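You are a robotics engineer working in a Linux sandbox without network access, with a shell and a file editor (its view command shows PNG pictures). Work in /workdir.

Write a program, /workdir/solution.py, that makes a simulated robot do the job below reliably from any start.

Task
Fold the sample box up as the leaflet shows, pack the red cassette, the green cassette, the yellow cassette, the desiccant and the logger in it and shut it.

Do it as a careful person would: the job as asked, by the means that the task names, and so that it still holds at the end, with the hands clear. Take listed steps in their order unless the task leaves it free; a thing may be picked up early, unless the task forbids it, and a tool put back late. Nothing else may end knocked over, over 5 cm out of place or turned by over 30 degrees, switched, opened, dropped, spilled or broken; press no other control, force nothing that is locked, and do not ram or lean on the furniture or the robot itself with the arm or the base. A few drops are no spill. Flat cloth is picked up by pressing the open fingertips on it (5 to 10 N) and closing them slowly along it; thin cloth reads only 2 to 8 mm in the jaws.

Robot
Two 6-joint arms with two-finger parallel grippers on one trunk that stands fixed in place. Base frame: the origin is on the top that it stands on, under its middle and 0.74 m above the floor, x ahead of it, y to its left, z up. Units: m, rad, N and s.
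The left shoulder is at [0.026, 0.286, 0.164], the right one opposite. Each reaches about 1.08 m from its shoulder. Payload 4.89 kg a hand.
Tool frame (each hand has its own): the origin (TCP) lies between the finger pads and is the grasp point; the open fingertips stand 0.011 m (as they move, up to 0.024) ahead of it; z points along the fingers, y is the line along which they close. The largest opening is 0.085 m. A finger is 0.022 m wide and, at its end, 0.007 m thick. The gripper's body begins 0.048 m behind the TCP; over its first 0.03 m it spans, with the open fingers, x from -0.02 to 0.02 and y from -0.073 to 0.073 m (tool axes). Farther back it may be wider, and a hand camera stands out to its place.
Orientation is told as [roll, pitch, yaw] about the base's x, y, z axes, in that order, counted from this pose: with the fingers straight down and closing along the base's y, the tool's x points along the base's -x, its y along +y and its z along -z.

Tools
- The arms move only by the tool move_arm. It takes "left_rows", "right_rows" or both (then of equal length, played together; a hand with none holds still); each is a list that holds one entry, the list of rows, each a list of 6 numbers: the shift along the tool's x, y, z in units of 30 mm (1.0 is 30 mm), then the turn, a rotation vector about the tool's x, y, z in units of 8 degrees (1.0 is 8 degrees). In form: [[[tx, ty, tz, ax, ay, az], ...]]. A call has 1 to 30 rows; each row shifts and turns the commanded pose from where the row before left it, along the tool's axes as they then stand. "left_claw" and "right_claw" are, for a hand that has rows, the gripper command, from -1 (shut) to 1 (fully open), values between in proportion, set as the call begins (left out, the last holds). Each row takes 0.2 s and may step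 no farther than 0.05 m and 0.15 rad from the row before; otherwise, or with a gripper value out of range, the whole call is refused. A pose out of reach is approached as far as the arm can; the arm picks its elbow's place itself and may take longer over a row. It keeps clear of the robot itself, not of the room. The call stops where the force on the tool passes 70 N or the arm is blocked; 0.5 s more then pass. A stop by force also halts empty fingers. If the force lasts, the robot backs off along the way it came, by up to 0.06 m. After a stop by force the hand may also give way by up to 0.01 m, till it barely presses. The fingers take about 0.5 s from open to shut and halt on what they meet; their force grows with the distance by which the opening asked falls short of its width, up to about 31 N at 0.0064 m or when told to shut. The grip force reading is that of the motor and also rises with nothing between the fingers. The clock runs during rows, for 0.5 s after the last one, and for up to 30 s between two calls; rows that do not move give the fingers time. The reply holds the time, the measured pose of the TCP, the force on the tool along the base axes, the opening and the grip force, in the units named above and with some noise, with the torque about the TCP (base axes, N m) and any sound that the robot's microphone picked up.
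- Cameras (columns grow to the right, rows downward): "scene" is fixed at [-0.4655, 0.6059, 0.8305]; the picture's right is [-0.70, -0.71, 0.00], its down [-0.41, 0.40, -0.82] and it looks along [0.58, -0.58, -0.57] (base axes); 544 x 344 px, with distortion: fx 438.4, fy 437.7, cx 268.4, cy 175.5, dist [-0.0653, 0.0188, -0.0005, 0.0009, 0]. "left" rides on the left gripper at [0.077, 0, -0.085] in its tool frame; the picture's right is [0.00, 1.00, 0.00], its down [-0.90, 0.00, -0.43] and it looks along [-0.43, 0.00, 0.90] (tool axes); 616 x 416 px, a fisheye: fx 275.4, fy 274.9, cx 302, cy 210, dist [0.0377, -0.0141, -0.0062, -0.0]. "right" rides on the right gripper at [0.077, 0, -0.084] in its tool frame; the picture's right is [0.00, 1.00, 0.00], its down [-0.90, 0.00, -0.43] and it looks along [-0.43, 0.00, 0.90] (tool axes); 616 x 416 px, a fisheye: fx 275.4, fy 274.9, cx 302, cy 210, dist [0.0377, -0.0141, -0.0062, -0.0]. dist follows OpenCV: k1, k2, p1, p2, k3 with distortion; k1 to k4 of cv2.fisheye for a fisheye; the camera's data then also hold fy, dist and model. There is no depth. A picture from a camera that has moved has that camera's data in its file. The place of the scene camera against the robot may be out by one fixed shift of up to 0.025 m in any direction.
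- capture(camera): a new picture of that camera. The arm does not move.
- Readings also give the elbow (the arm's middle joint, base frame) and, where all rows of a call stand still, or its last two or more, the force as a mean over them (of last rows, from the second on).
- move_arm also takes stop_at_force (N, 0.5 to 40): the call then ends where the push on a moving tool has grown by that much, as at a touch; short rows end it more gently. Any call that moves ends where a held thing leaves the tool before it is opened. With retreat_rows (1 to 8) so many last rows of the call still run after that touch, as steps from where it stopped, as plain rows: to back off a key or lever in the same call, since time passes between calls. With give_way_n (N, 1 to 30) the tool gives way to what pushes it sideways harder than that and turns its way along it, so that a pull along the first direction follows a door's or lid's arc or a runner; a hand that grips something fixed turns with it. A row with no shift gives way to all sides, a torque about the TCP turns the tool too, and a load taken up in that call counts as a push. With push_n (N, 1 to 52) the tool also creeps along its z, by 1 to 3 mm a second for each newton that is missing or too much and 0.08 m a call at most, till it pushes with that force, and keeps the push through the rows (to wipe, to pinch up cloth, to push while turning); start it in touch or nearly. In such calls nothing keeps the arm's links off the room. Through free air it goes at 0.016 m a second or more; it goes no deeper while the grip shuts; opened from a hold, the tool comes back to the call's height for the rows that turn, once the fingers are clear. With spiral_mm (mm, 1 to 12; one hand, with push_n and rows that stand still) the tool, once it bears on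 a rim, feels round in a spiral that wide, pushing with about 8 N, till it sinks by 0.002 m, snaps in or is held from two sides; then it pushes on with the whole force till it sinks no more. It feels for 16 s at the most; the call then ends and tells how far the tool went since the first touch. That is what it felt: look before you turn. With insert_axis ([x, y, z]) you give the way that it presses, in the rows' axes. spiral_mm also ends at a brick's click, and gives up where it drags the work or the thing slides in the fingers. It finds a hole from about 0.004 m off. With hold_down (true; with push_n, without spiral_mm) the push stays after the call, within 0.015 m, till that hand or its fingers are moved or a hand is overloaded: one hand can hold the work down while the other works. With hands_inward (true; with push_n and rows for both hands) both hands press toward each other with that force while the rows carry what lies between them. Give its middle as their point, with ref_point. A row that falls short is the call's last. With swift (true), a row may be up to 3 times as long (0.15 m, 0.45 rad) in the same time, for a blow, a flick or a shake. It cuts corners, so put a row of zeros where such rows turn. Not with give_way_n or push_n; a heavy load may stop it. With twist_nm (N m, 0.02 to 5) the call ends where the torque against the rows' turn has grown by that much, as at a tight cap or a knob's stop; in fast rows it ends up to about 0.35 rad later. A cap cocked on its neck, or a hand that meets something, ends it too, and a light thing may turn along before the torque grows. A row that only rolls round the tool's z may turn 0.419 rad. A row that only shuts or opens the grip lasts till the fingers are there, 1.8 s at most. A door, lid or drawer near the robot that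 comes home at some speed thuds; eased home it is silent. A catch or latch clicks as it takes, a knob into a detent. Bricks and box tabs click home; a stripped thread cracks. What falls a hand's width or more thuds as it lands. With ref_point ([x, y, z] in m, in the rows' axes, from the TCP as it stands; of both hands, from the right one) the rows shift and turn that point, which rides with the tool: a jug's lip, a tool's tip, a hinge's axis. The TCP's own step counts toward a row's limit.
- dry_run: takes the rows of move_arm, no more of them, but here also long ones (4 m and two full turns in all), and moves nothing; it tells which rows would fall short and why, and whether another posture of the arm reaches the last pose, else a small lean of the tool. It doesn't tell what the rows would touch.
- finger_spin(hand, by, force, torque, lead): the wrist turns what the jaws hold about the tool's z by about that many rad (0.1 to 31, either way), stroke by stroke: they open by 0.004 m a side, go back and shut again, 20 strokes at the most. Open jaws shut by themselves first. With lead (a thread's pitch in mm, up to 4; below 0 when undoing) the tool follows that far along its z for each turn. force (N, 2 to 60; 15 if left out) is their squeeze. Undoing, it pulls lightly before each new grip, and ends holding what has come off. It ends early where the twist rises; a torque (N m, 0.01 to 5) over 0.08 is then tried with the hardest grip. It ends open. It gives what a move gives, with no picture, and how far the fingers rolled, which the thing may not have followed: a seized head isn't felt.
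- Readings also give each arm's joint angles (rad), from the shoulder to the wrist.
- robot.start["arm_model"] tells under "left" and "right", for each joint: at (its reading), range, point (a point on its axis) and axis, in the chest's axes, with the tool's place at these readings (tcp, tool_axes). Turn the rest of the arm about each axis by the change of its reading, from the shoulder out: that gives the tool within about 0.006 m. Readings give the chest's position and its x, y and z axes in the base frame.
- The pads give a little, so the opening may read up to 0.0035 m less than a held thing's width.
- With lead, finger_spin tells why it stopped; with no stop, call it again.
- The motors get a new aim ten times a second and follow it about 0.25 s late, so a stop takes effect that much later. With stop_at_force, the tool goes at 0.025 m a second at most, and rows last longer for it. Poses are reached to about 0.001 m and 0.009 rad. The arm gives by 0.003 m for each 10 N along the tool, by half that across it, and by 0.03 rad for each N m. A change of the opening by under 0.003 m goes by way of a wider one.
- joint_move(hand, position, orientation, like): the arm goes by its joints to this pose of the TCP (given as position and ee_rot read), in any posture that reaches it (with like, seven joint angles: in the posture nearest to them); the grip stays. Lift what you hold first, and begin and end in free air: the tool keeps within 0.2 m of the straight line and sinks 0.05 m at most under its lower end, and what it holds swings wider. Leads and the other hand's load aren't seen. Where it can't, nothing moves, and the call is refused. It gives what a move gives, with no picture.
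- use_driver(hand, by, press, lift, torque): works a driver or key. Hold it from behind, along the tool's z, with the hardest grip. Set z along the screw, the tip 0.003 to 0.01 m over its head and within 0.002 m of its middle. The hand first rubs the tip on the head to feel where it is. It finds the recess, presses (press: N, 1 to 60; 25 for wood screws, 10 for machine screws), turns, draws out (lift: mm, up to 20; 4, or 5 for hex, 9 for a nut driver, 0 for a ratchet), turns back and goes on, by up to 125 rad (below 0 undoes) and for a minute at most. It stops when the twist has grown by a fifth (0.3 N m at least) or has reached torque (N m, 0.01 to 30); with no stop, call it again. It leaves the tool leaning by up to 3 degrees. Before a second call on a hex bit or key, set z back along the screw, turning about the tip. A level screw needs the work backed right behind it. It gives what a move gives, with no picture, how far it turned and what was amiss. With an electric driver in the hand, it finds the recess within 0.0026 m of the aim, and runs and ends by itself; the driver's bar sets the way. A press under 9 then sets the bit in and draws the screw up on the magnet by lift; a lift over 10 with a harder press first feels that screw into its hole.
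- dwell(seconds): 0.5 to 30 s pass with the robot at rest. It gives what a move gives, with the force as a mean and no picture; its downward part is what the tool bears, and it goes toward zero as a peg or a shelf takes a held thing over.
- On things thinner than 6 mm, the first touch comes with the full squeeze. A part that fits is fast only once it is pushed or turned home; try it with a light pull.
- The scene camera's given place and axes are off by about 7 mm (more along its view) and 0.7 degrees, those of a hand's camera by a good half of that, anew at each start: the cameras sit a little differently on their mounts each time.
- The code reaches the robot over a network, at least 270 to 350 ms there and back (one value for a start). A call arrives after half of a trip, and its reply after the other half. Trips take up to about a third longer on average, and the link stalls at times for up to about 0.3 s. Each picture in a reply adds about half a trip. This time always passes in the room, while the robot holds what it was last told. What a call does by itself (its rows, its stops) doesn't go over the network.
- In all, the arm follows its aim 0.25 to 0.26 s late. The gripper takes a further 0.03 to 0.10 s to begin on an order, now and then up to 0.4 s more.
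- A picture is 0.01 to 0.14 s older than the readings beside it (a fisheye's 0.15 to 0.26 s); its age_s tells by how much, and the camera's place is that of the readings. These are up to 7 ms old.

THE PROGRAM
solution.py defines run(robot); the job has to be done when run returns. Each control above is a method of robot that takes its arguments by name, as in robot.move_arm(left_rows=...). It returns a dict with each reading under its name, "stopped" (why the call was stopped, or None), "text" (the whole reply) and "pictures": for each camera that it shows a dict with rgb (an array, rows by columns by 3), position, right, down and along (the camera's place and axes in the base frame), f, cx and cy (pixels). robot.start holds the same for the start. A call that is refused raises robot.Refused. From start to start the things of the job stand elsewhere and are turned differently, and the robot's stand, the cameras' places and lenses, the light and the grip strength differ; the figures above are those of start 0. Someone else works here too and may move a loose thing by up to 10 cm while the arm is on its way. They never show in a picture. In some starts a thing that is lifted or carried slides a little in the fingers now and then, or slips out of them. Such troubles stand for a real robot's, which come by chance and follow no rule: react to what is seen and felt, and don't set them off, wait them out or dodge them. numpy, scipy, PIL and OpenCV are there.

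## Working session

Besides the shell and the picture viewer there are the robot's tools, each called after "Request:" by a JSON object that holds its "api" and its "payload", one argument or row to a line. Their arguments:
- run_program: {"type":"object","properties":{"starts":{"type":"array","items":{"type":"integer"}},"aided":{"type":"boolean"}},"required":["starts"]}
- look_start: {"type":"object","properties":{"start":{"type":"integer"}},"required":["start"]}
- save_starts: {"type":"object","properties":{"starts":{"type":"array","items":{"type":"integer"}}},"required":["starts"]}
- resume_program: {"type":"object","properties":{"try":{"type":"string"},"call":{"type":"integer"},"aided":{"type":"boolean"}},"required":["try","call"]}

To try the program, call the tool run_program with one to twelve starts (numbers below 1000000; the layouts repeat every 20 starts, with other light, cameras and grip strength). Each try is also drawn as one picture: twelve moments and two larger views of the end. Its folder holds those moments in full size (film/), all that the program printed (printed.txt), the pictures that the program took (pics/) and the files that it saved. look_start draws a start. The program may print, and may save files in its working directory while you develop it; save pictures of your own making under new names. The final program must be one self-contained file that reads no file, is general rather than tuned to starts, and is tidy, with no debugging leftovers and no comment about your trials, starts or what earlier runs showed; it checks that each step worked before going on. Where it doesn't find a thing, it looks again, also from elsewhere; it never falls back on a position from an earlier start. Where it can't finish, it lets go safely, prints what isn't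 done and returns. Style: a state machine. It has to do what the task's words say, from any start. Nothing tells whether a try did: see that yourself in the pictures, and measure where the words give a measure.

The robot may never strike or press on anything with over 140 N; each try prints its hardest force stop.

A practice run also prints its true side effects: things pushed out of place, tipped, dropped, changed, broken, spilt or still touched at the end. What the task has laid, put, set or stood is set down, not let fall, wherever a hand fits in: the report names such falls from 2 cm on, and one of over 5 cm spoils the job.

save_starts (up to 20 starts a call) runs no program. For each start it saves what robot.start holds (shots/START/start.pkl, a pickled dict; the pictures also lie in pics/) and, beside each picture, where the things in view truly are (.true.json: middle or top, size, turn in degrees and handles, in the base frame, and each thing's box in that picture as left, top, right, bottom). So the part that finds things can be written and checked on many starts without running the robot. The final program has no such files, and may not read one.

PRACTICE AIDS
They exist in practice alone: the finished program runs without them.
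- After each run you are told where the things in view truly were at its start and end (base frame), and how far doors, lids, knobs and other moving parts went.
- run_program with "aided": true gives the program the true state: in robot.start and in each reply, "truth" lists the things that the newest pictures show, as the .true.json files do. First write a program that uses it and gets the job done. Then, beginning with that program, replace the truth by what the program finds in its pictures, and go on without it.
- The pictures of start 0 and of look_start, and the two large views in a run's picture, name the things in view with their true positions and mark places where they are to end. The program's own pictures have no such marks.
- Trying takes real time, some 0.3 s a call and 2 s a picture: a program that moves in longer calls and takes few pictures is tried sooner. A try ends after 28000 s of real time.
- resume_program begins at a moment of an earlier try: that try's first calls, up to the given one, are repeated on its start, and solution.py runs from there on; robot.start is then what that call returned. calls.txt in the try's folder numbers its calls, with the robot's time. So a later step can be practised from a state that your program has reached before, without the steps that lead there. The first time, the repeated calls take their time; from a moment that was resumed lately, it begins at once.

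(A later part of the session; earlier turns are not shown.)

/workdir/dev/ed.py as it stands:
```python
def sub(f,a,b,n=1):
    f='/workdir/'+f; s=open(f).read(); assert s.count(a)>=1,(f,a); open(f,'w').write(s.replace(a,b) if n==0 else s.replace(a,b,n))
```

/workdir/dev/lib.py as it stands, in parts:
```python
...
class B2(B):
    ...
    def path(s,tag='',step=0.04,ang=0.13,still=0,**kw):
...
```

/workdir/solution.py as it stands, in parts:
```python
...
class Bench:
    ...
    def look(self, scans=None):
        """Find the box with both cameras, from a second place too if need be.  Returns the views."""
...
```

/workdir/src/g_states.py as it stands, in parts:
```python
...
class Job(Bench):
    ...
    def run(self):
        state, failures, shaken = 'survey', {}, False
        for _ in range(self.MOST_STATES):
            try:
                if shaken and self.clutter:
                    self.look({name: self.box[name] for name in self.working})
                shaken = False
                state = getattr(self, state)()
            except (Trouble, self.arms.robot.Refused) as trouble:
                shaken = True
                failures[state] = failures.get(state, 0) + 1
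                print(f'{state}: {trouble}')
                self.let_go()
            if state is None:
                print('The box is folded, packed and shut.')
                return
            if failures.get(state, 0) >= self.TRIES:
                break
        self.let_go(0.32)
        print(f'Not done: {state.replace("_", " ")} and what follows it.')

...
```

View /workdir/v/b.png

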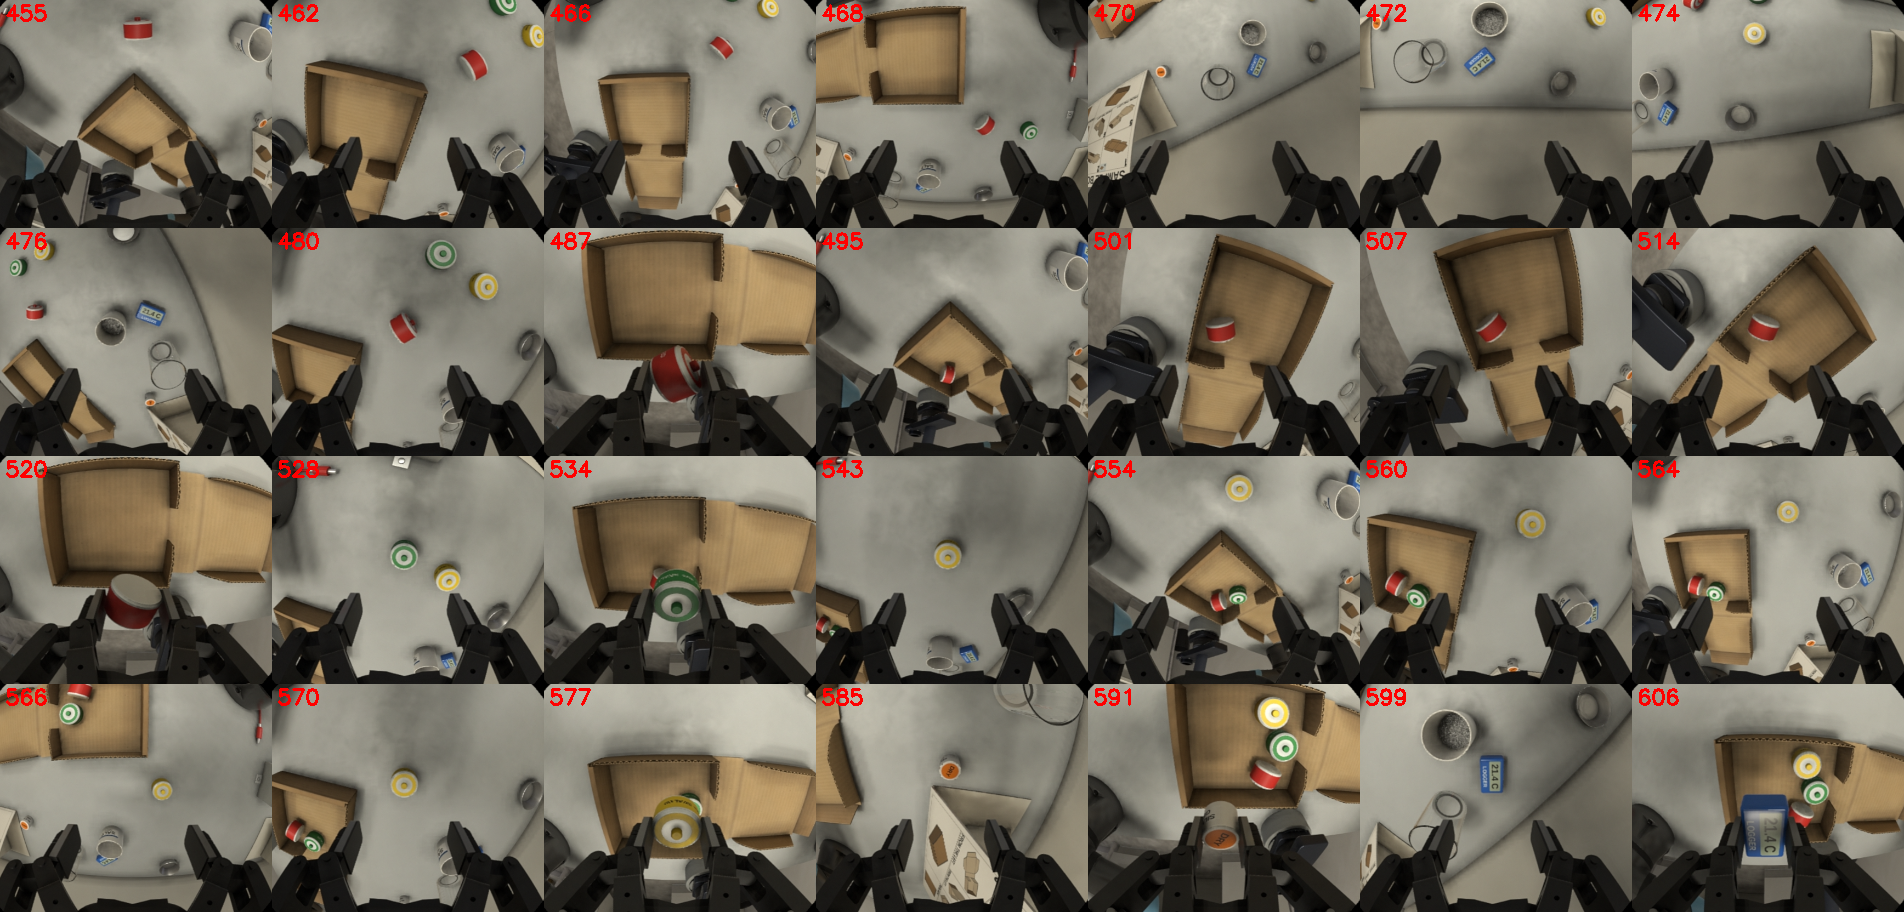

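Request:
{"api": "save_starts", "payload": {
  "starts": [124]
}}

```text
start 124: the simulator could not run this start; take another
```

```bash
cd /workdir; python - <<'E'
import sys; sys.path.insert(0,'dev')
from ed import sub
sub('src/g_states.py',"""        state, failures, shaken = 'survey', {}, False
        for _ in range(self.MOST_STATES):
            try:
                if shaken and self.clutter:
                    self.look({name: self.box[name] for name in self.working})
                shaken = False
                state = getattr(self, state)()
            except (Trouble, self.arms.robot.Refused) as trouble:
                shaken = True
                failures[state] = failures.get(state, 0) + 1
""","""        state, failures = 'survey', 0
        for _ in range(self.MOST_STATES):
            try:
                if failures and self.clutter:
                    self.look({name: self.box[name] for name in self.working})
                state, failures = getattr(self, state)(), 0
            except (Trouble, self.arms.robot.Refused) as trouble:
                failures += 1
""")
sub('src/g_states.py',"if failures.get(state, 0) >= self.TRIES:","if failures >= self.TRIES:")
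E
cat src/*.py > solution.py; cp solution.py sol_095.py; diff sol_094.py solution.py; python -c "import solution"; sed -n 1,16p solution.py; grep -n "#" solution.py | cut -c1-170
```

```text
1109c1109
<         state, failures, shaken = 'survey', {}, False
---
>         state, failures = 'survey', 0
1112c1112
<                 if shaken and self.clutter:
---
>                 if failures and self.clutter:
1114,1115c1114
<                 shaken = False
<                 state = getattr(self, state)()
---
>                 state, failures = getattr(self, state)(), 0
1117,1118c1116
<                 shaken = True
<                 failures[state] = failures.get(state, 0) + 1
---
>                 failures += 1
1124c1122
<             if failures.get(state, 0) >= self.TRIES:
---
>             if failures >= self.TRIES:
"""Fold a mailer box from its flat blank, pack five things in it and shut it.

The job is a state machine (class Job).  Each state acts, looks at what it did and names the next state.
The box is found by fitting the outline of a hinged model to the hand cameras' pictures.
Box frame: origin in the middle of the floor, Y toward the front wall, X toward the left side, z up.
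Lengths are in m; angles are in degrees unless they are a yaw, which is in rad.
"""
import re

import cv2
import numpy as np
from scipy import ndimage
from scipy.spatial.transform import Rotation

HANDS = ('left', 'right')
UP = np.array([0., 0., 1.])
19:# ---------------------------------------------------------------- geometry
53:# ---------------------------------------------------------------- the box's model
137:# ---------------------------------------------------------------- vision
327:# ---------------------------------------------------------------- the things on the table
366:        self.tried = []      # the grasps that have failed where it now stands
524:# ---------------------------------------------------------------- the arms
690:# ---------------------------------------------------------------- the job
693:WORK_X, WORK_Y = 0.325, 0.275      # the box and the hands need the table up to here
695:STIFFNESS = 3500.                  # N/m, of the hand pushing sideways on the card
726:        self.locked = False      # the tabs are home, so the tray's walls no longer move
727:        self.working = []        # the hinges that the present step moves
729:    # ---- the box's frame
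754:    # ---- looking
765:            if 'lid' in scans:      # it swings together with the back wall, so the two angles are sought as a pair
818:    # ---- moves on the card
878:        level = height or -0.002      # a cut edge is thin, so the fingertips go along the table
937:    # ---- picking and placing, all by the left hand
1150:    # ---- getting ready
1214:    # ---- the leaflet's steps
1297:        # Pressing on the back ears draws the sides upright and holds the box.
1312:            # The wall is hooked over already: the outer finger stands it up while the inner one reaches over it.
1435:    # ---- packing
1477:    # ---- shutting
1608:        # The back wall gives as the push on the flap grows, so the fingertip follows it inward.
```

Request:
{"api": "run_program", "payload": {
  "starts": [128,129,130,131,134,136,137,138,144,147,152,153]
}}

```text
start 128: the program ran to its end; ended at 1235 s after 527 calls; force stops 0; side effects: none; picture: runs/096_start128/film.png
truly, at the start (base frame, m): sample box middle [0.102, -0.197, 0.002], turned 147.0 degrees; red cassette middle [0.184, 0.078, 0.016], turned 101.0 degrees; sample box inside top [0.101, -0.199, 0.003], turned 147.0 degrees; green cassette middle [0.499, -0.081, 0.016], turned 1.0 degrees; yellow cassette middle [0.249, 0.035, 0.016], turned -70.0 degrees; desiccant middle [0.344, 0.053, 0.015], turned -1.0 degrees; logger middle [0.217, 0.262, 0.01], turned -44.0 degrees; spare beaker middle [0.468, -0.005, 0.048], turned -93.0 degrees; salt pot middle [0.409, 0.115, 0.03], turned -79.0 degrees; leaflet middle [0.427, -0.352, 0.133], turned -81.0 degrees; weighing dish middle [0.529, 0.275, 0.012], turned -95.0 degrees; sample box inner wall middle [0.193, -0.056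, 0.002], turned to -0.0 degrees (shut 90.0, open 0.0); sample box left front ear middle [0.252, -0.16, 0.002], turned to -0.0 degrees (shut 90.0, open 0.0); sample box wall top middle [0.178, -0.079, 0.002], turned to -0.0 degrees (shut 90.0, open 0.0); sample box left side middle [0.192, -0.255, 0.002], turned to -0.0 degrees (shut 90.0, open 0.0)
truly, at the end (base frame, m): sample box wall top middle [0.175, 0.196, 0.051], turned to 92.0 degrees (shut 90.0, open 0.0); sample box lid middle [0.176, 0.106, 0.051], turned to 92.9 degrees (shut 90.0, open 0.0); sample box lid flap middle [0.175, 0.188, 0.03], turned to 86.7 degrees (shut 90.0, open 0.0); sample box left lid wing middle [0.253, 0.109, 0.031], turned to 90.0 degrees (shut 90.0, open 0.0); sample box front wall middle [0.175, 0.2, 0.027], turned to 89.4 degrees (shut 90.0, open 0.0); sample box inner wall middle [0.175, 0.193, 0.027], turned to 87.2 degrees (shut 90.0, open 0.0); sample box left side middle [0.257, 0.113, 0.027], turned to 89.5 degrees (shut 90.0, open 0.0); sample box back wall middle [0.176, 0.025, 0.027], turned to 87.5 degrees (shut 90.0, open 0.0); salt pot middle [0.409, 0.115, 0.03], turned -79.0 degrees; sample box right lid wing middle [0.099, 0.108, 0.031], turned to 90.6 degrees (shut 90.0, open 0.0); spare beaker middle [0.468, -0.005, 0.048], turned -93.0 degrees; sample box right side middle [0.094, 0.112, 0.027], turned to 89.5 degrees (shut 90.0, open 0.0); leaflet middle [0.424, -0.355, 0.133], turned -81.0 degrees; weighing dish middle [0.529, 0.275, 0.012], turned -95.0 degrees
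truly, parts that move: sample box inner wall turns from 90 (shut) to 0 (open) degrees: -0 at the start, -0 to 108.5 on the way, 87.2 at the end; sample box left front ear turns from 90 (shut) to 0 (open) degrees: -0 at the start, -0 to 161.4 on the way, 89.6 at the end; sample box wall top turns from 90 (shut) to 0 (open) degrees: -0 at the start, -0 to 98.4 on the way, 92 at the end; sample box left side turns from 90 (shut) to 0 (open) degrees: -0 at the start, -0 to 129.4 on the way, 89.5 at the end; sample box front wall turns from 90 (shut) to 0 (open) degrees: -0 at the start, -0 to 90.5 on the way, 89.4 at the end; sample box right front ear turns from 90 (shut) to 0 (open) degrees: -0 at the start, -0 to 164.6 on the way, 89.6 at the end; sample box right side turns from 90 (shut) to 0 (open) degrees: 0 at the start, 0 to 126.2 on the way, 89.5 at the end; sample box back wall turns from 90 (shut) to 0 (open) degrees: -0 at the start, -0.4 to 90.5 on the way, 87.5 at the end
The box is folded, packed and shut.

start 129: the program ran to its end; ended at 1151 s after 488 calls; force stops 0; side effects: none; picture: runs/096_start129/film.png
truly, at the start (base frame, m): sample box middle [0.145, -0.22, 0.002], turned 149.0 degrees; red cassette middle [0.35, 0.124, 0.016], turned -92.0 degrees; sample box inside top [0.145, -0.221, 0.003], turned 149.0 degrees; green cassette middle [0.596, 0.092, 0.016], turned 143.0 degrees; yellow cassette middle [0.147, 0.195, 0.016], turned 81.0 degrees; desiccant middle [0.315, 0.053, 0.015], turned -166.0 degrees; logger middle [0.482, 0.265, 0.01], turned 132.0 degrees; leaflet middle [0.439, -0.299, 0.133], turned -97.0 degrees; spare beaker middle [0.518, -0.005, 0.048], turned -93.0 degrees; weighing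 dish middle [0.579, 0.275, 0.012], turned -95.0 degrees; salt pot middle [0.459, 0.115, 0.03], turned -79.0 degrees; sample box left front ear middle [0.295, -0.179, 0.002], turned to -0.0 degrees (shut 90.0, open 0.0); sample box left side middle [0.237, -0.275, 0.002], turned to -0.0 degrees (shut 90.0, open 0.0); sample box inner wall middle [0.232, -0.076, 0.002], turned to -0.0 degrees (shut 90.0, open 0.0); sample box wall top middle [0.218, -0.1, 0.002], turned to -0.0 degrees (shut 90.0, open 0.0); sample box front wall middle [0.203, -0.124, 0.002], turned to -0.0 degrees (shut 90.0, open 0.0)
truly, at the end (base frame, m): sample box wall top middle [0.173, 0.187, 0.051], turned to 91.6 degrees (shut 90.0, open 0.0); sample box lid flap middle [0.173, 0.179, 0.03], turned to 86.9 degrees (shut 90.0, open 0.0); sample box lid middle [0.174, 0.097, 0.051], turned to 92.8 degrees (shut 90.0, open 0.0); sample box left lid wing middle [0.25, 0.1, 0.032], turned to 92.7 degrees (shut 90.0, open 0.0); sample box front wall middle [0.173, 0.19, 0.027], turned to 89.4 degrees (shut 90.0, open 0.0); sample box inner wall middle [0.173, 0.183, 0.027], turned to 87.6 degrees (shut 90.0, open 0.0); sample box left side middle [0.255, 0.104, 0.027], turned to 89.6 degrees (shut 90.0, open 0.0); sample box back wall middle [0.174, 0.016, 0.027], turned to 87.5 degrees (shut 90.0, open 0.0); leaflet middle [0.439, -0.299, 0.133], turned -97.0 degrees; sample box right lid wing middle [0.098, 0.099, 0.032], turned to 92.7 degrees (shut 90.0, open 0.0); sample box right side middle [0.092, 0.103, 0.027], turned to 90.1 degrees (shut 90.0, open 0.0); salt pot middle [0.459, 0.115, 0.03], turned -79.0 degrees; spare beaker middle [0.518, -0.005, 0.048], turned -93.0 degrees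; weighing dish middle [0.579, 0.275, 0.012], turned -95.0 degrees
truly, parts that move: sample box left front ear turns from 90 (shut) to 0 (open) degrees: -0 at the start, -0 to 161.5 on the way, 89.6 at the end; sample box left side turns from 90 (shut) to 0 (open) degrees: -0 at the start, -0 to 130 on the way, 89.6 at the end; sample box inner wall turns from 90 (shut) to 0 (open) degrees: -0 at the start, -0.3 to 109.7 on the way, 87.6 at the end; sample box wall top turns from 90 (shut) to 0 (open) degrees: -0 at the start, -0.6 to 98.8 on the way, 91.6 at the end; sample box front wall turns from 90 (shut) to 0 (open) degrees: -0 at the start, -0.3 to 90.5 on the way, 89.4 at the end; sample box right front ear turns from 90 (shut) to 0 (open) degrees: -0 at the start, -0 to 165.2 on the way, 89.6 at the end; sample box right side turns from 90 (shut) to 0 (open) degrees: 0 at the start, 0 to 128.2 on the way, 90.1 at the end; sample box back wall turns from 90 (shut) to 0 (open) degrees: -0 at the start, -0.2 to 90.5 on the way, 87.5 at the end
The box is folded, packed and shut.

start 130: the program ran to its end; ended at 1268 s after 544 calls; force stops 0; side effects: none; picture: runs/096_start130/film.png
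truly, at the start (base frame, m): sample box middle [0.2, -0.25, 0.002], turned 177.0 degrees; red cassette middle [0.479, 0.24, 0.016], turned 9.0 degrees; sample box inside top [0.2, -0.252, 0.003], turned 177.0 degrees; green cassette middle [0.296, 0.186, 0.016], turned 145.0 degrees; yellow cassette middle [0.265, -0.022, 0.016], turned 72.0 degrees; desiccant middle [0.304, 0.11, 0.015], turned 74.0 degrees; logger middle [0.556, 0.135, 0.01], turned -51.0 degrees; weighing dish middle [0.579, 0.275, 0.012], turned -95.0 degrees; leaflet middle [0.454, -0.285, 0.133], turned -90.0 degrees; salt pot middle [0.459, 0.115, 0.03], turned -79.0 degrees; spare beaker middle [0.518, -0.005, 0.048], turned -93.0 degrees; sample box left front ear middle [0.313, -0.144, 0.002], turned to -0.0 degrees (shut 90.0, open 0.0); sample box left side middle [0.307, -0.256, 0.002], turned to 0.0 degrees (shut 90.0, open 0.0); sample box left back ear middle [0.301, -0.367, 0.002], turned to 0.0 degrees (shut 90.0, open 0.0); sample box front wall middle [0.206, -0.139, 0.002], turned to -0.0 degrees (shut 90.0, open 0.0); sample box wall top middle [0.208, -0.11, 0.002], turned to -0.0 degrees (shut 90.0, open 0.0)
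truly, at the end (base frame, m): sample box middle [0.175, 0.105, 0.002], turned -180.0 degrees; sample box wall top middle [0.174, 0.189, 0.052], turned to 85.0 degrees (shut 90.0, open 0.0); sample box lid middle [0.175, 0.098, 0.051], turned to 92.6 degrees (shut 90.0, open 0.0); sample box lid flap middle [0.175, 0.18, 0.031], turned to 87.1 degrees (shut 90.0, open 0.0); sample box left lid wing middle [0.251, 0.101, 0.032], turned to 91.9 degrees (shut 90.0, open 0.0); sample box inner wall middle [0.175, 0.185, 0.027], turned to 94.2 degrees (shut 90.0, open 0.0); sample box front wall middle [0.174, 0.192, 0.027], turned to 89.4 degrees (shut 90.0, open 0.0); sample box left side middle [0.256, 0.105, 0.027], turned to 89.8 degrees (shut 90.0, open 0.0); sample box back wall middle [0.175, 0.017, 0.027], turned to 87.5 degrees (shut 90.0, open 0.0); leaflet middle [0.454, -0.285, 0.133], turned -90.0 degrees; sample box right side middle [0.093, 0.105, 0.027], turned to 89.5 degrees (shut 90.0, open 0.0); salt pot middle [0.459, 0.115, 0.03], turned -79.0 degrees; spare beaker middle [0.518, -0.005, 0.048], turned -93.0 degrees; weighing dish middle [0.579, 0.275, 0.012], turned -95.0 degrees
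truly, parts that move: sample box left front ear turns from 90 (shut) to 0 (open) degrees: -0 at the start, -0 to 164.7 on the way, 89.6 at the end; sample box left side turns from 90 (shut) to 0 (open) degrees: 0 at the start, 0 to 129.5 on the way, 89.8 at the end; sample box left back ear turns from 90 (shut) to 0 (open) degrees: 0 at the start, 0 to 163.4 on the way, 89.4 at the end; sample box front wall turns from 90 (shut) to 0 (open) degrees: -0 at the start, -0.1 to 90.5 on the way, 89.4 at the end; sample box wall top turns from 90 (shut) to 0 (open) degrees: -0 at the start, -0 to 98.3 on the way, 85 at the end; sample box inner wall turns from 90 (shut) to 0 (open) degrees: 0 at the start, 0 to 110.1 on the way, 94.2 at the end; sample box back wall turns from 90 (shut) to 0 (open) degrees: -0 at the start, -0.4 to 90.5 on the way, 87.5 at the end; sample box right front ear turns from 90 (shut) to 0 (open) degrees: -0 at the start, -0 to 162.3 on the way, 89.6 at the end
pack: stopped in row 9 (left hand): the held thing left the tool; the commanded pose is now the measured one
The box is folded, packed and shut.

start 131: the program ran to its end; ended at 1189 s after 494 calls; force stops 0; side effects: none; picture: runs/096_start131/film.png
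truly, at the start (base frame, m): sample box middle [0.149, -0.244, 0.002], turned -163.0 degrees; red cassette middle [0.44, 0.359, 0.016], turned -123.0 degrees; sample box inside top [0.149, -0.246, 0.003], turned -163.0 degrees; green cassette middle [0.416, 0.028, 0.016], turned -44.0 degrees; yellow cassette middle [0.335, 0.054, 0.016], turned -41.0 degrees; desiccant middle [0.335, 0.224, 0.015], turned 68.0 degrees; logger middle [0.575, 0.084, 0.01], turned 126.0 degrees; leaflet middle [0.48, -0.339, 0.133], turned -89.0 degrees; weighing dish middle [0.579, 0.275, 0.012], turned -95.0 degrees; salt pot middle [0.459, 0.115, 0.03], turned -79.0 degrees; spare beaker middle [0.518, -0.005, 0.048], turned -93.0 degrees; sample box left back ear middle [0.283, -0.32, 0.002], turned to 0.0 degrees (shut 90.0, open 0.0); sample box left lid wing middle [0.306, -0.428, 0.002], turned to 0.0 degrees (shut 90.0, open 0.0); sample box left side middle [0.251, -0.213, 0.002], turned to 0.0 degrees (shut 90.0, open 0.0)
truly, at the end (base frame, m): sample box middle [0.174, 0.104, 0.002], turned -180.0 degrees; sample box wall top middle [0.174, 0.188, 0.051], turned to 91.2 degrees (shut 90.0, open 0.0); sample box lid middle [0.174, 0.097, 0.051], turned to 92.6 degrees (shut 90.0, open 0.0); sample box lid flap middle [0.174, 0.18, 0.031], turned to 87.0 degrees (shut 90.0, open 0.0); sample box left lid wing middle [0.251, 0.101, 0.032], turned to 91.4 degrees (shut 90.0, open 0.0); sample box front wall middle [0.174, 0.191, 0.027], turned to 89.4 degrees (shut 90.0, open 0.0); sample box inner wall middle [0.174, 0.184, 0.027], turned to 88.0 degrees (shut 90.0, open 0.0); sample box left side middle [0.256, 0.104, 0.027], turned to 89.4 degrees (shut 90.0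, open 0.0); sample box back wall middle [0.174, 0.017, 0.027], turned to 87.5 degrees (shut 90.0, open 0.0); sample box right lid wing middle [0.098, 0.1, 0.032], turned to 91.2 degrees (shut 90.0, open 0.0); sample box right side middle [0.092, 0.104, 0.027], turned to 89.4 degrees (shut 90.0, open 0.0); salt pot middle [0.459, 0.115, 0.03], turned -79.0 degrees; spare beaker middle [0.518, -0.005, 0.048], turned -93.0 degrees; leaflet middle [0.48, -0.339, 0.133], turned -89.0 degrees; weighing dish middle [0.579, 0.275, 0.012], turned -95.0 degrees
truly, parts that move: sample box left back ear turns from 90 (shut) to 0 (open) degrees: 0 at the start, 0 to 162.7 on the way, 89.4 at the end; sample box left lid wing turns from 90 (shut) to 0 (open) degrees: 0 at the start, 0 to 156.8 on the way, 91.4 at the end; sample box left side turns from 90 (shut) to 0 (open) degrees: 0 at the start, 0 to 130.8 on the way, 89.4 at the end; sample box left front ear turns from 90 (shut) to 0 (open) degrees: -0 at the start, -0 to 163.8 on the way, 89.6 at the end; sample box front wall turns from 90 (shut) to 0 (open) degrees: -0 at the start, -0 to 90.5 on the way, 89.4 at the end; sample box wall top turns from 90 (shut) to 0 (open) degrees: -0 at the start, -0 to 98.4 on the way, 91.2 at the end; sample box inner wall turns from 90 (shut) to 0 (open) degrees: 0 at the start, 0 to 108.8 on the way, 88 at the end; sample box back wall turns from 90 (shut) to 0 (open) degrees: -0 at the start, -0.1 to 90.5 on the way, 87.5 at the end
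The box is folded, packed and shut.

start 134: the program ran to its end; ended at 1131 s after 467 calls; force stops 0; side effects: none; picture: runs/096_start134/film.png
truly, at the start (base frame, m): sample box middle [0.154, -0.231, 0.002], turned 167.0 degrees; red cassette middle [0.355, 0.098, 0.016], turned 43.0 degrees; sample box inside top [0.154, -0.233, 0.003], turned 167.0 degrees; green cassette middle [0.491, -0.096, 0.016], turned -139.0 degrees; yellow cassette middle [0.412, 0.221, 0.016], turned 124.0 degrees; desiccant middle [0.361, -0.088, 0.015], turned -46.0 degrees; logger middle [0.247, 0.071, 0.01], turned -126.0 degrees; leaflet middle [0.458, -0.4, 0.133], turned -90.0 degrees; spare beaker middle [0.518, -0.005, 0.048], turned -93.0 degrees; salt pot middle [0.459, 0.115, 0.03], turned -79.0 degrees; weighing dish middle [0.579, 0.275, 0.012], turned -95.0 degrees; sample box left back ear middle [0.233, -0.364, 0.002], turned to 0.0 degrees (shut 90.0, open 0.0); sample box left side middle [0.258, -0.255, 0.002], turned to 0.0 degrees (shut 90.0, open 0.0); sample box left lid wing middle [0.198, -0.469, 0.002], turned to 0.0 degrees (shut 90.0, open 0.0); sample box left front ear middle [0.283, -0.146, 0.002], turned to -0.0 degrees (shut 90.0, open 0.0)
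truly, at the end (base frame, m): sample box middle [0.176, 0.104, 0.002], turned -180.0 degrees; sample box wall top middle [0.175, 0.188, 0.052], turned to 86.8 degrees (shut 90.0, open 0.0); sample box lid middle [0.176, 0.097, 0.052], turned to 92.5 degrees (shut 90.0, open 0.0); sample box left lid wing middle [0.253, 0.101, 0.032], turned to 91.2 degrees (shut 90.0, open 0.0); sample box lid flap middle [0.175, 0.179, 0.031], turned to 87.2 degrees (shut 90.0, open 0.0); sample box inner wall middle [0.175, 0.184, 0.027], turned to 92.4 degrees (shut 90.0, open 0.0); sample box left side middle [0.258, 0.105, 0.027], turned to 89.4 degrees (shut 90.0, open 0.0); sample box front wall middle [0.175, 0.191, 0.027], turned to 89.4 degrees (shut 90.0, open 0.0); sample box back wall middle [0.177, 0.017, 0.027], turned to 87.5 degrees (shut 90.0, open 0.0); sample box right lid wing middle [0.1, 0.1, 0.032], turned to 92.4 degrees (shut 90.0, open 0.0); sample box right side middle [0.094, 0.104, 0.027], turned to 89.2 degrees (shut 90.0, open 0.0); salt pot middle [0.459, 0.115, 0.03], turned -79.0 degrees; spare beaker middle [0.518, -0.005, 0.048], turned -93.0 degrees; leaflet middle [0.458, -0.4, 0.133], turned -90.0 degrees; weighing dish middle [0.579, 0.275, 0.012], turned -95.0 degrees
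truly, parts that move: sample box left back ear turns from 90 (shut) to 0 (open) degrees: 0 at the start, 0 to 164.9 on the way, 89.4 at the end; sample box left side turns from 90 (shut) to 0 (open) degrees: 0 at the start, 0 to 131.3 on the way, 89.4 at the end; sample box left lid wing turns from 90 (shut) to 0 (open) degrees: 0 at the start, 0 to 157 on the way, 91.2 at the end; sample box left front ear turns from 90 (shut) to 0 (open) degrees: -0 at the start, -0 to 167.6 on the way, 89.6 at the end; sample box wall top turns from 90 (shut) to 0 (open) degrees: -0 at the start, -0 to 98 on the way, 86.8 at the end; sample box front wall turns from 90 (shut) to 0 (open) degrees: -0 at the start, -0.1 to 90.5 on the way, 89.4 at the end; sample box inner wall turns from 90 (shut) to 0 (open) degrees: 0 at the start, 0 to 109.4 on the way, 92.4 at the end; sample box right front ear turns from 90 (shut) to 0 (open) degrees: -0 at the start, -0 to 160.7 on the way, 89.6 at the end
The box is folded, packed and shut.

start 136: the program ran to its end; ended at 1268 s after 538 calls; force stops 0; side effects: none; picture: runs/096_start136/film.png
truly, at the start (base frame, m): sample box middle [0.1, -0.197, 0.002], turned 146.0 degrees; red cassette middle [0.424, 0.288, 0.016], turned -178.0 degrees; sample box inside top [0.099, -0.199, 0.003], turned 146.0 degrees; green cassette middle [0.33, 0.047, 0.016], turned -79.0 degrees; yellow cassette middle [0.323, -0.029, 0.016], turned 163.0 degrees; desiccant middle [0.241, 0.223, 0.015], turned 35.0 degrees; logger middle [0.245, 0.0, 0.01], turned -55.0 degrees; leaflet middle [0.471, -0.271, 0.133], turned -91.0 degrees; spare beaker middle [0.468, 0.045, 0.048], turned -93.0 degrees; salt pot middle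 [0.409, 0.165, 0.03], turned -79.0 degrees; weighing dish middle [0.529, 0.325, 0.012], turned -95.0 degrees; sample box left front ear middle [0.252, -0.164, 0.002], turned to -0.0 degrees (shut 90.0, open 0.0); sample box inner wall middle [0.194, -0.058, 0.002], turned to -0.0 degrees (shut 90.0, open 0.0); sample box left side middle [0.189, -0.257, 0.002], turned to -0.0 degrees (shut 90.0, open 0.0); sample box wall top middle [0.179, -0.081, 0.002], turned to -0.0 degrees (shut 90.0, open 0.0); sample box front wall middle [0.163, -0.105, 0.002], turned to -0.0 degrees (shut 90.0, open 0.0)
truly, at the end (base frame, m): sample box middle [0.175, 0.105, 0.002], turned 180.0 degrees; sample box wall top middle [0.175, 0.188, 0.052], turned to 89.7 degrees (shut 90.0, open 0.0); sample box lid flap middle [0.175, 0.18, 0.031], turned to 87.0 degrees (shut 90.0, open 0.0); sample box lid middle [0.175, 0.098, 0.051], turned to 92.7 degrees (shut 90.0, open 0.0); sample box left lid wing middle [0.252, 0.101, 0.032], turned to 92.1 degrees (shut 90.0, open 0.0); sample box front wall middle [0.175, 0.192, 0.027], turned to 89.4 degrees (shut 90.0, open 0.0); sample box inner wall middle [0.175, 0.185, 0.027], turned to 89.5 degrees (shut 90.0, open 0.0); sample box left side middle [0.257, 0.105, 0.027], turned to 89.5 degrees (shut 90.0, open 0.0); salt pot middle [0.409, 0.165, 0.03], turned -79.0 degrees; sample box back wall middle [0.175, 0.017, 0.027], turned to 87.5 degrees (shut 90.0, open 0.0); sample box right lid wing middle [0.099, 0.101, 0.032], turned to 90.5 degrees (shut 90.0, open 0.0); leaflet middle [0.471, -0.271, 0.133], turned -91.0 degrees; sample box right side middle [0.094, 0.105, 0.027], turned to 89.3 degrees (shut 90.0, open 0.0); spare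 beaker middle [0.468, 0.045, 0.048], turned -93.0 degrees; weighing dish middle [0.529, 0.325, 0.012], turned -95.0 degrees
truly, parts that move: sample box left front ear turns from 90 (shut) to 0 (open) degrees: -0 at the start, -0 to 162.9 on the way, 89.6 at the end; sample box inner wall turns from 90 (shut) to 0 (open) degrees: -0 at the start, -1.2 to 110.3 on the way, 89.5 at the end; sample box left side turns from 90 (shut) to 0 (open) degrees: -0 at the start, -0 to 130.8 on the way, 89.5 at the end; sample box wall top turns from 90 (shut) to 0 (open) degrees: -0 at the start, -1.1 to 97.8 on the way, 89.7 at the end; sample box front wall turns from 90 (shut) to 0 (open) degrees: -0 at the start, -0 to 90.5 on the way, 89.4 at the end; sample box right front ear turns from 90 (shut) to 0 (open) degrees: -0 at the start, -0 to 163.4 on the way, 89.6 at the end; sample box right side turns from 90 (shut) to 0 (open) degrees: 0 at the start, 0 to 127.7 on the way, 89.3 at the end; sample box back wall turns from 90 (shut) to 0 (open) degrees: -0 at the start, -0.6 to 90.5 on the way, 87.5 at the end
The box is folded, packed and shut.

start 137: the program ran to its end; ended at 1162 s after 485 calls; force stops 0; side effects: none; picture: runs/096_start137/film.png
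truly, at the start (base frame, m): sample box middle [0.202, -0.196, 0.002], turned -168.0 degrees; red cassette middle [0.285, 0.248, 0.016], turned 138.0 degrees; sample box inside top [0.203, -0.197, 0.003], turned -168.0 degrees; green cassette middle [0.381, 0.025, 0.016], turned 82.0 degrees; yellow cassette middle [0.1, 0.103, 0.016], turned 149.0 degrees; desiccant middle [0.611, -0.01, 0.015], turned 17.0 degrees; logger middle [0.587, 0.164, 0.01], turned 20.0 degrees; leaflet middle [0.472, -0.314, 0.133], turned -84.0 degrees; weighing dish middle [0.579, 0.325, 0.012], turned -95.0 degrees; salt pot middle [0.459, 0.165, 0.03], turned -79.0 degrees; spare beaker middle [0.518, 0.045, 0.048], turned -93.0 degrees; sample box left back ear middle [0.33, -0.281, 0.002], turned to 0.0 degrees (shut 90.0, open 0.0); sample box left side middle [0.307, -0.173, 0.002], turned to 0.0 degrees (shut 90.0, open 0.0); sample box left lid wing middle [0.344, -0.391, 0.002], turned to 0.0 degrees (shut 90.0, open 0.0); sample box left front ear middle [0.282, -0.063, 0.002], turned to -0.0 degrees (shut 90.0, open 0.0); sample box back wall middle [0.227, -0.305, 0.002], turned to -0.0 degrees (shut 90.0, open 0.0)
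truly, at the end (base frame, m): sample box middle [0.175, 0.104, 0.002], turned 180.0 degrees; sample box wall top middle [0.175, 0.187, 0.051], turned to 91.7 degrees (shut 90.0, open 0.0); sample box lid flap middle [0.175, 0.179, 0.031], turned to 87.1 degrees (shut 90.0, open 0.0); sample box lid middle [0.175, 0.097, 0.051], turned to 92.5 degrees (shut 90.0, open 0.0); sample box left lid wing middle [0.251, 0.1, 0.032], turned to 93.3 degrees (shut 90.0, open 0.0); sample box front wall middle [0.175, 0.191, 0.027], turned to 89.4 degrees (shut 90.0, open 0.0); sample box inner wall middle [0.175, 0.183, 0.027], turned to 87.5 degrees (shut 90.0, open 0.0); sample box left side middle [0.256, 0.104, 0.027], turned to 89.4 degrees (shut 90.0, open 0.0); sample box back wall middle [0.175, 0.016, 0.027], turned to 87.5 degrees (shut 90.0, open 0.0); sample box right lid wing middle [0.098, 0.1, 0.032], turned to 92.2 degrees (shut 90.0, open 0.0); salt pot middle [0.459, 0.165, 0.03], turned -79.0 degrees; sample box right side middle [0.093, 0.104, 0.027], turned to 90.0 degrees (shut 90.0, open 0.0); leaflet middle [0.472, -0.314, 0.133], turned -84.0 degrees; spare beaker middle [0.518, 0.045, 0.048], turned -93.0 degrees; weighing dish middle [0.579, 0.325, 0.012], turned -95.0 degrees
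truly, parts that move: sample box left back ear turns from 90 (shut) to 0 (open) degrees: 0 at the start, 0 to 162.7 on the way, 89.4 at the end; sample box left side turns from 90 (shut) to 0 (open) degrees: 0 at the start, 0 to 129.1 on the way, 89.4 at the end; sample box left lid wing turns from 90 (shut) to 0 (open) degrees: 0 at the start, 0 to 160.3 on the way, 93.3 at the end; sample box left front ear turns from 90 (shut) to 0 (open) degrees: -0 at the start, -0 to 163.3 on the way, 89.6 at the end; sample box back wall turns from 90 (shut) to 0 (open) degrees: -0 at the start, -0.6 to 90.5 on the way, 87.5 at the end; sample box front wall turns from 90 (shut) to 0 (open) degrees: -0 at the start, -0.3 to 90.5 on the way, 89.4 at the end; sample box wall top turns from 90 (shut) to 0 (open) degrees: -0 at the start, -0 to 98.8 on the way, 91.7 at the end; sample box inner wall turns from 90 (shut) to 0 (open) degrees: 0 at the start, 0 to 108.3 on the way, 87.5 at the end
The box is folded, packed and shut.

start 138: the program ran to its end; ended at 1267 s after 529 calls; force stops 0; side effects: none; picture: runs/096_start138/film.png
truly, at the start (base frame, m): sample box middle [0.177, -0.224, 0.002], turned 156.0 degrees; red cassette middle [0.383, 0.092, 0.016], turned -117.0 degrees; sample box inside top [0.176, -0.226, 0.003], turned 156.0 degrees; green cassette middle [0.599, 0.077, 0.016], turned 144.0 degrees; yellow cassette middle [0.246, 0.077, 0.016], turned 26.0 degrees; desiccant middle [0.365, 0.222, 0.015], turned 15.0 degrees; logger middle [0.46, 0.248, 0.01], turned -109.0 degrees; leaflet middle [0.466, -0.286, 0.133], turned -85.0 degrees; salt pot middle [0.459, 0.115, 0.03], turned -79.0 degrees; sample box left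 front ear middle [0.32, -0.164, 0.002], turned to -0.0 degrees (shut 90.0, open 0.0); spare beaker middle [0.518, -0.005, 0.048], turned -93.0 degrees; weighing dish middle [0.579, 0.275, 0.012], turned -95.0 degrees; sample box left side middle [0.275, -0.267, 0.002], turned to 0.0 degrees (shut 90.0, open 0.0); sample box wall top middle [0.234, -0.096, 0.002], turned to -0.0 degrees (shut 90.0, open 0.0); sample box inner wall middle [0.245, -0.07, 0.002], turned to 0.0 degrees (shut 90.0, open 0.0); sample box front wall middle [0.222, -0.122, 0.002], turned to -0.0 degrees (shut 90.0, open 0.0)
truly, at the end (base frame, m): sample box wall top middle [0.173, 0.186, 0.052], turned to 90.8 degrees (shut 90.0, open 0.0); sample box lid middle [0.174, 0.096, 0.051], turned to 92.7 degrees (shut 90.0, open 0.0); sample box lid flap middle [0.173, 0.178, 0.03], turned to 86.9 degrees (shut 90.0, open 0.0); sample box left lid wing middle [0.25, 0.099, 0.032], turned to 91.5 degrees (shut 90.0, open 0.0); sample box front wall middle [0.173, 0.19, 0.027], turned to 89.4 degrees (shut 90.0, open 0.0); sample box inner wall middle [0.173, 0.182, 0.027], turned to 88.4 degrees (shut 90.0, open 0.0); sample box left side middle [0.256, 0.103, 0.027], turned to 89.3 degrees (shut 90.0, open 0.0); sample box back wall middle [0.174, 0.015, 0.027], turned to 87.5 degrees (shut 90.0, open 0.0); sample box right lid wing middle [0.098, 0.098, 0.032], turned to 92.7 degrees (shut 90.0, open 0.0); leaflet middle [0.466, -0.286, 0.133], turned -85.0 degrees; sample box right side middle [0.092, 0.102, 0.027], turned to 90.2 degrees (shut 90.0, open 0.0); salt pot middle [0.459, 0.115, 0.03], turned -79.0 degrees; spare beaker middle [0.518, -0.005, 0.048], turned -93.0 degrees;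 weighing dish middle [0.579, 0.275, 0.012], turned -95.0 degrees
truly, parts that move: sample box left front ear turns from 90 (shut) to 0 (open) degrees: -0 at the start, -0 to 162.7 on the way, 89.6 at the end; sample box left side turns from 90 (shut) to 0 (open) degrees: 0 at the start, 0 to 129.3 on the way, 89.3 at the end; sample box wall top turns from 90 (shut) to 0 (open) degrees: -0 at the start, -1 to 98.6 on the way, 90.8 at the end; sample box inner wall turns from 90 (shut) to 0 (open) degrees: 0 at the start, -1.2 to 109.7 on the way, 88.4 at the end; sample box front wall turns from 90 (shut) to 0 (open) degrees: -0 at the start, -0.3 to 90.5 on the way, 89.4 at the end; sample box right front ear turns from 90 (shut) to 0 (open) degrees: -0 at the start, -0 to 163.6 on the way, 89.6 at the end; sample box right side turns from 90 (shut) to 0 (open) degrees: 0 at the start, 0 to 128.8 on the way, 90.2 at the end; sample box back wall turns from 90 (shut) to 0 (open) degrees: -0 at the start, -0.4 to 90.5 on the way, 87.5 at the end
The box is folded, packed and shut.

start 144: the program ran to its end; ended at 1201 s after 507 calls; force stops 0; side effects: none; picture: runs/096_start144/film.png
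truly, at the start (base frame, m): sample box middle [0.066, -0.204, 0.002], turned 135.0 degrees; red cassette middle [0.115, 0.13, 0.016], turned -46.0 degrees; sample box inside top [0.065, -0.206, 0.003], turned 135.0 degrees; green cassette middle [0.396, 0.325, 0.016], turned -2.0 degrees; yellow cassette middle [0.235, 0.053, 0.016], turned 36.0 degrees; desiccant middle [0.243, -0.073, 0.015], turned 76.0 degrees; logger middle [0.203, 0.183, 0.01], turned 169.0 degrees; leaflet middle [0.405, -0.261, 0.133], turned -83.0 degrees; salt pot middle [0.359, 0.165, 0.03], turned -79.0 degrees; spare beaker middle [0.418, 0.045, 0.048], turned -93.0 degrees; weighing dish middle [0.479, 0.325, 0.012], turned -95.0 degrees; sample box left front ear middle [0.221, -0.199, 0.002], turned to -0.0 degrees (shut 90.0, open 0.0); sample box inner wall middle [0.184, -0.085, 0.002], turned to -0.0 degrees (shut 90.0, open 0.0); sample box wall top middle [0.165, -0.105, 0.002], turned to -0.0 degrees (shut 90.0, open 0.0); sample box left side middle [0.142, -0.279, 0.002], turned to -0.0 degrees (shut 90.0, open 0.0); sample box front wall middle [0.145, -0.125, 0.002], turned to -0.0 degrees (shut 90.0, open 0.0)
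truly, at the end (base frame, m): sample box middle [0.176, 0.105, 0.002], turned -179.0 degrees; sample box wall top middle [0.175, 0.189, 0.052], turned to 91.0 degrees (shut 90.0, open 0.0); sample box lid flap middle [0.175, 0.18, 0.032], turned to 87.5 degrees (shut 90.0, open 0.0); sample box lid middle [0.176, 0.098, 0.052], turned to 92.1 degrees (shut 90.0, open 0.0); sample box left lid wing middle [0.252, 0.103, 0.033], turned to 92.5 degrees (shut 90.0, open 0.0); sample box front wall middle [0.174, 0.192, 0.027], turned to 89.4 degrees (shut 90.0, open 0.0); sample box inner wall middle [0.175, 0.185, 0.027], turned to 88.2 degrees (shut 90.0, open 0.0); sample box left side middle [0.258, 0.106, 0.027], turned to 89.4 degrees (shut 90.0, open 0.0); salt pot middle [0.359, 0.165, 0.03], turned -79.0 degrees; leaflet middle [0.405, -0.261, 0.133], turned -83.0 degrees; sample box back wall middle [0.177, 0.017, 0.027], turned to 87.4 degrees (shut 90.0, open 0.0); spare beaker middle [0.418, 0.045, 0.048], turned -93.0 degrees; sample box right lid wing middle [0.099, 0.1, 0.033], turned to 91.7 degrees (shut 90.0, open 0.0); sample box right side middle [0.094, 0.104, 0.027], turned to 90.3 degrees (shut 90.0, open 0.0); weighing dish middle [0.479, 0.325, 0.012], turned -95.0 degrees
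truly, parts that move: sample box left front ear turns from 90 (shut) to 0 (open) degrees: -0 at the start, -0 to 162.1 on the way, 89.6 at the end; sample box inner wall turns from 90 (shut) to 0 (open) degrees: -0 at the start, -0 to 109.1 on the way, 88.2 at the end; sample box wall top turns from 90 (shut) to 0 (open) degrees: -0 at the start, -0 to 98.6 on the way, 91 at the end; sample box left side turns from 90 (shut) to 0 (open) degrees: -0 at the start, -0 to 129.5 on the way, 89.4 at the end; sample box front wall turns from 90 (shut) to 0 (open) degrees: -0 at the start, -0 to 90.5 on the way, 89.4 at the end; sample box right front ear turns from 90 (shut) to 0 (open) degrees: -0 at the start, -0 to 164.2 on the way, 89.6 at the end; sample box right side turns from 90 (shut) to 0 (open) degrees: 0 at the start, 0 to 129.2 on the way, 90.3 at the end; sample box back wall turns from 90 (shut) to 0 (open) degrees: -0 at the start, -0.3 to 90.5 on the way, 87.4 at the end
The box is folded, packed and shut.

start 147: the program ran to its end; ended at 1233 s after 533 calls; force stops 0; side effects: none; picture: runs/096_start147/film.png
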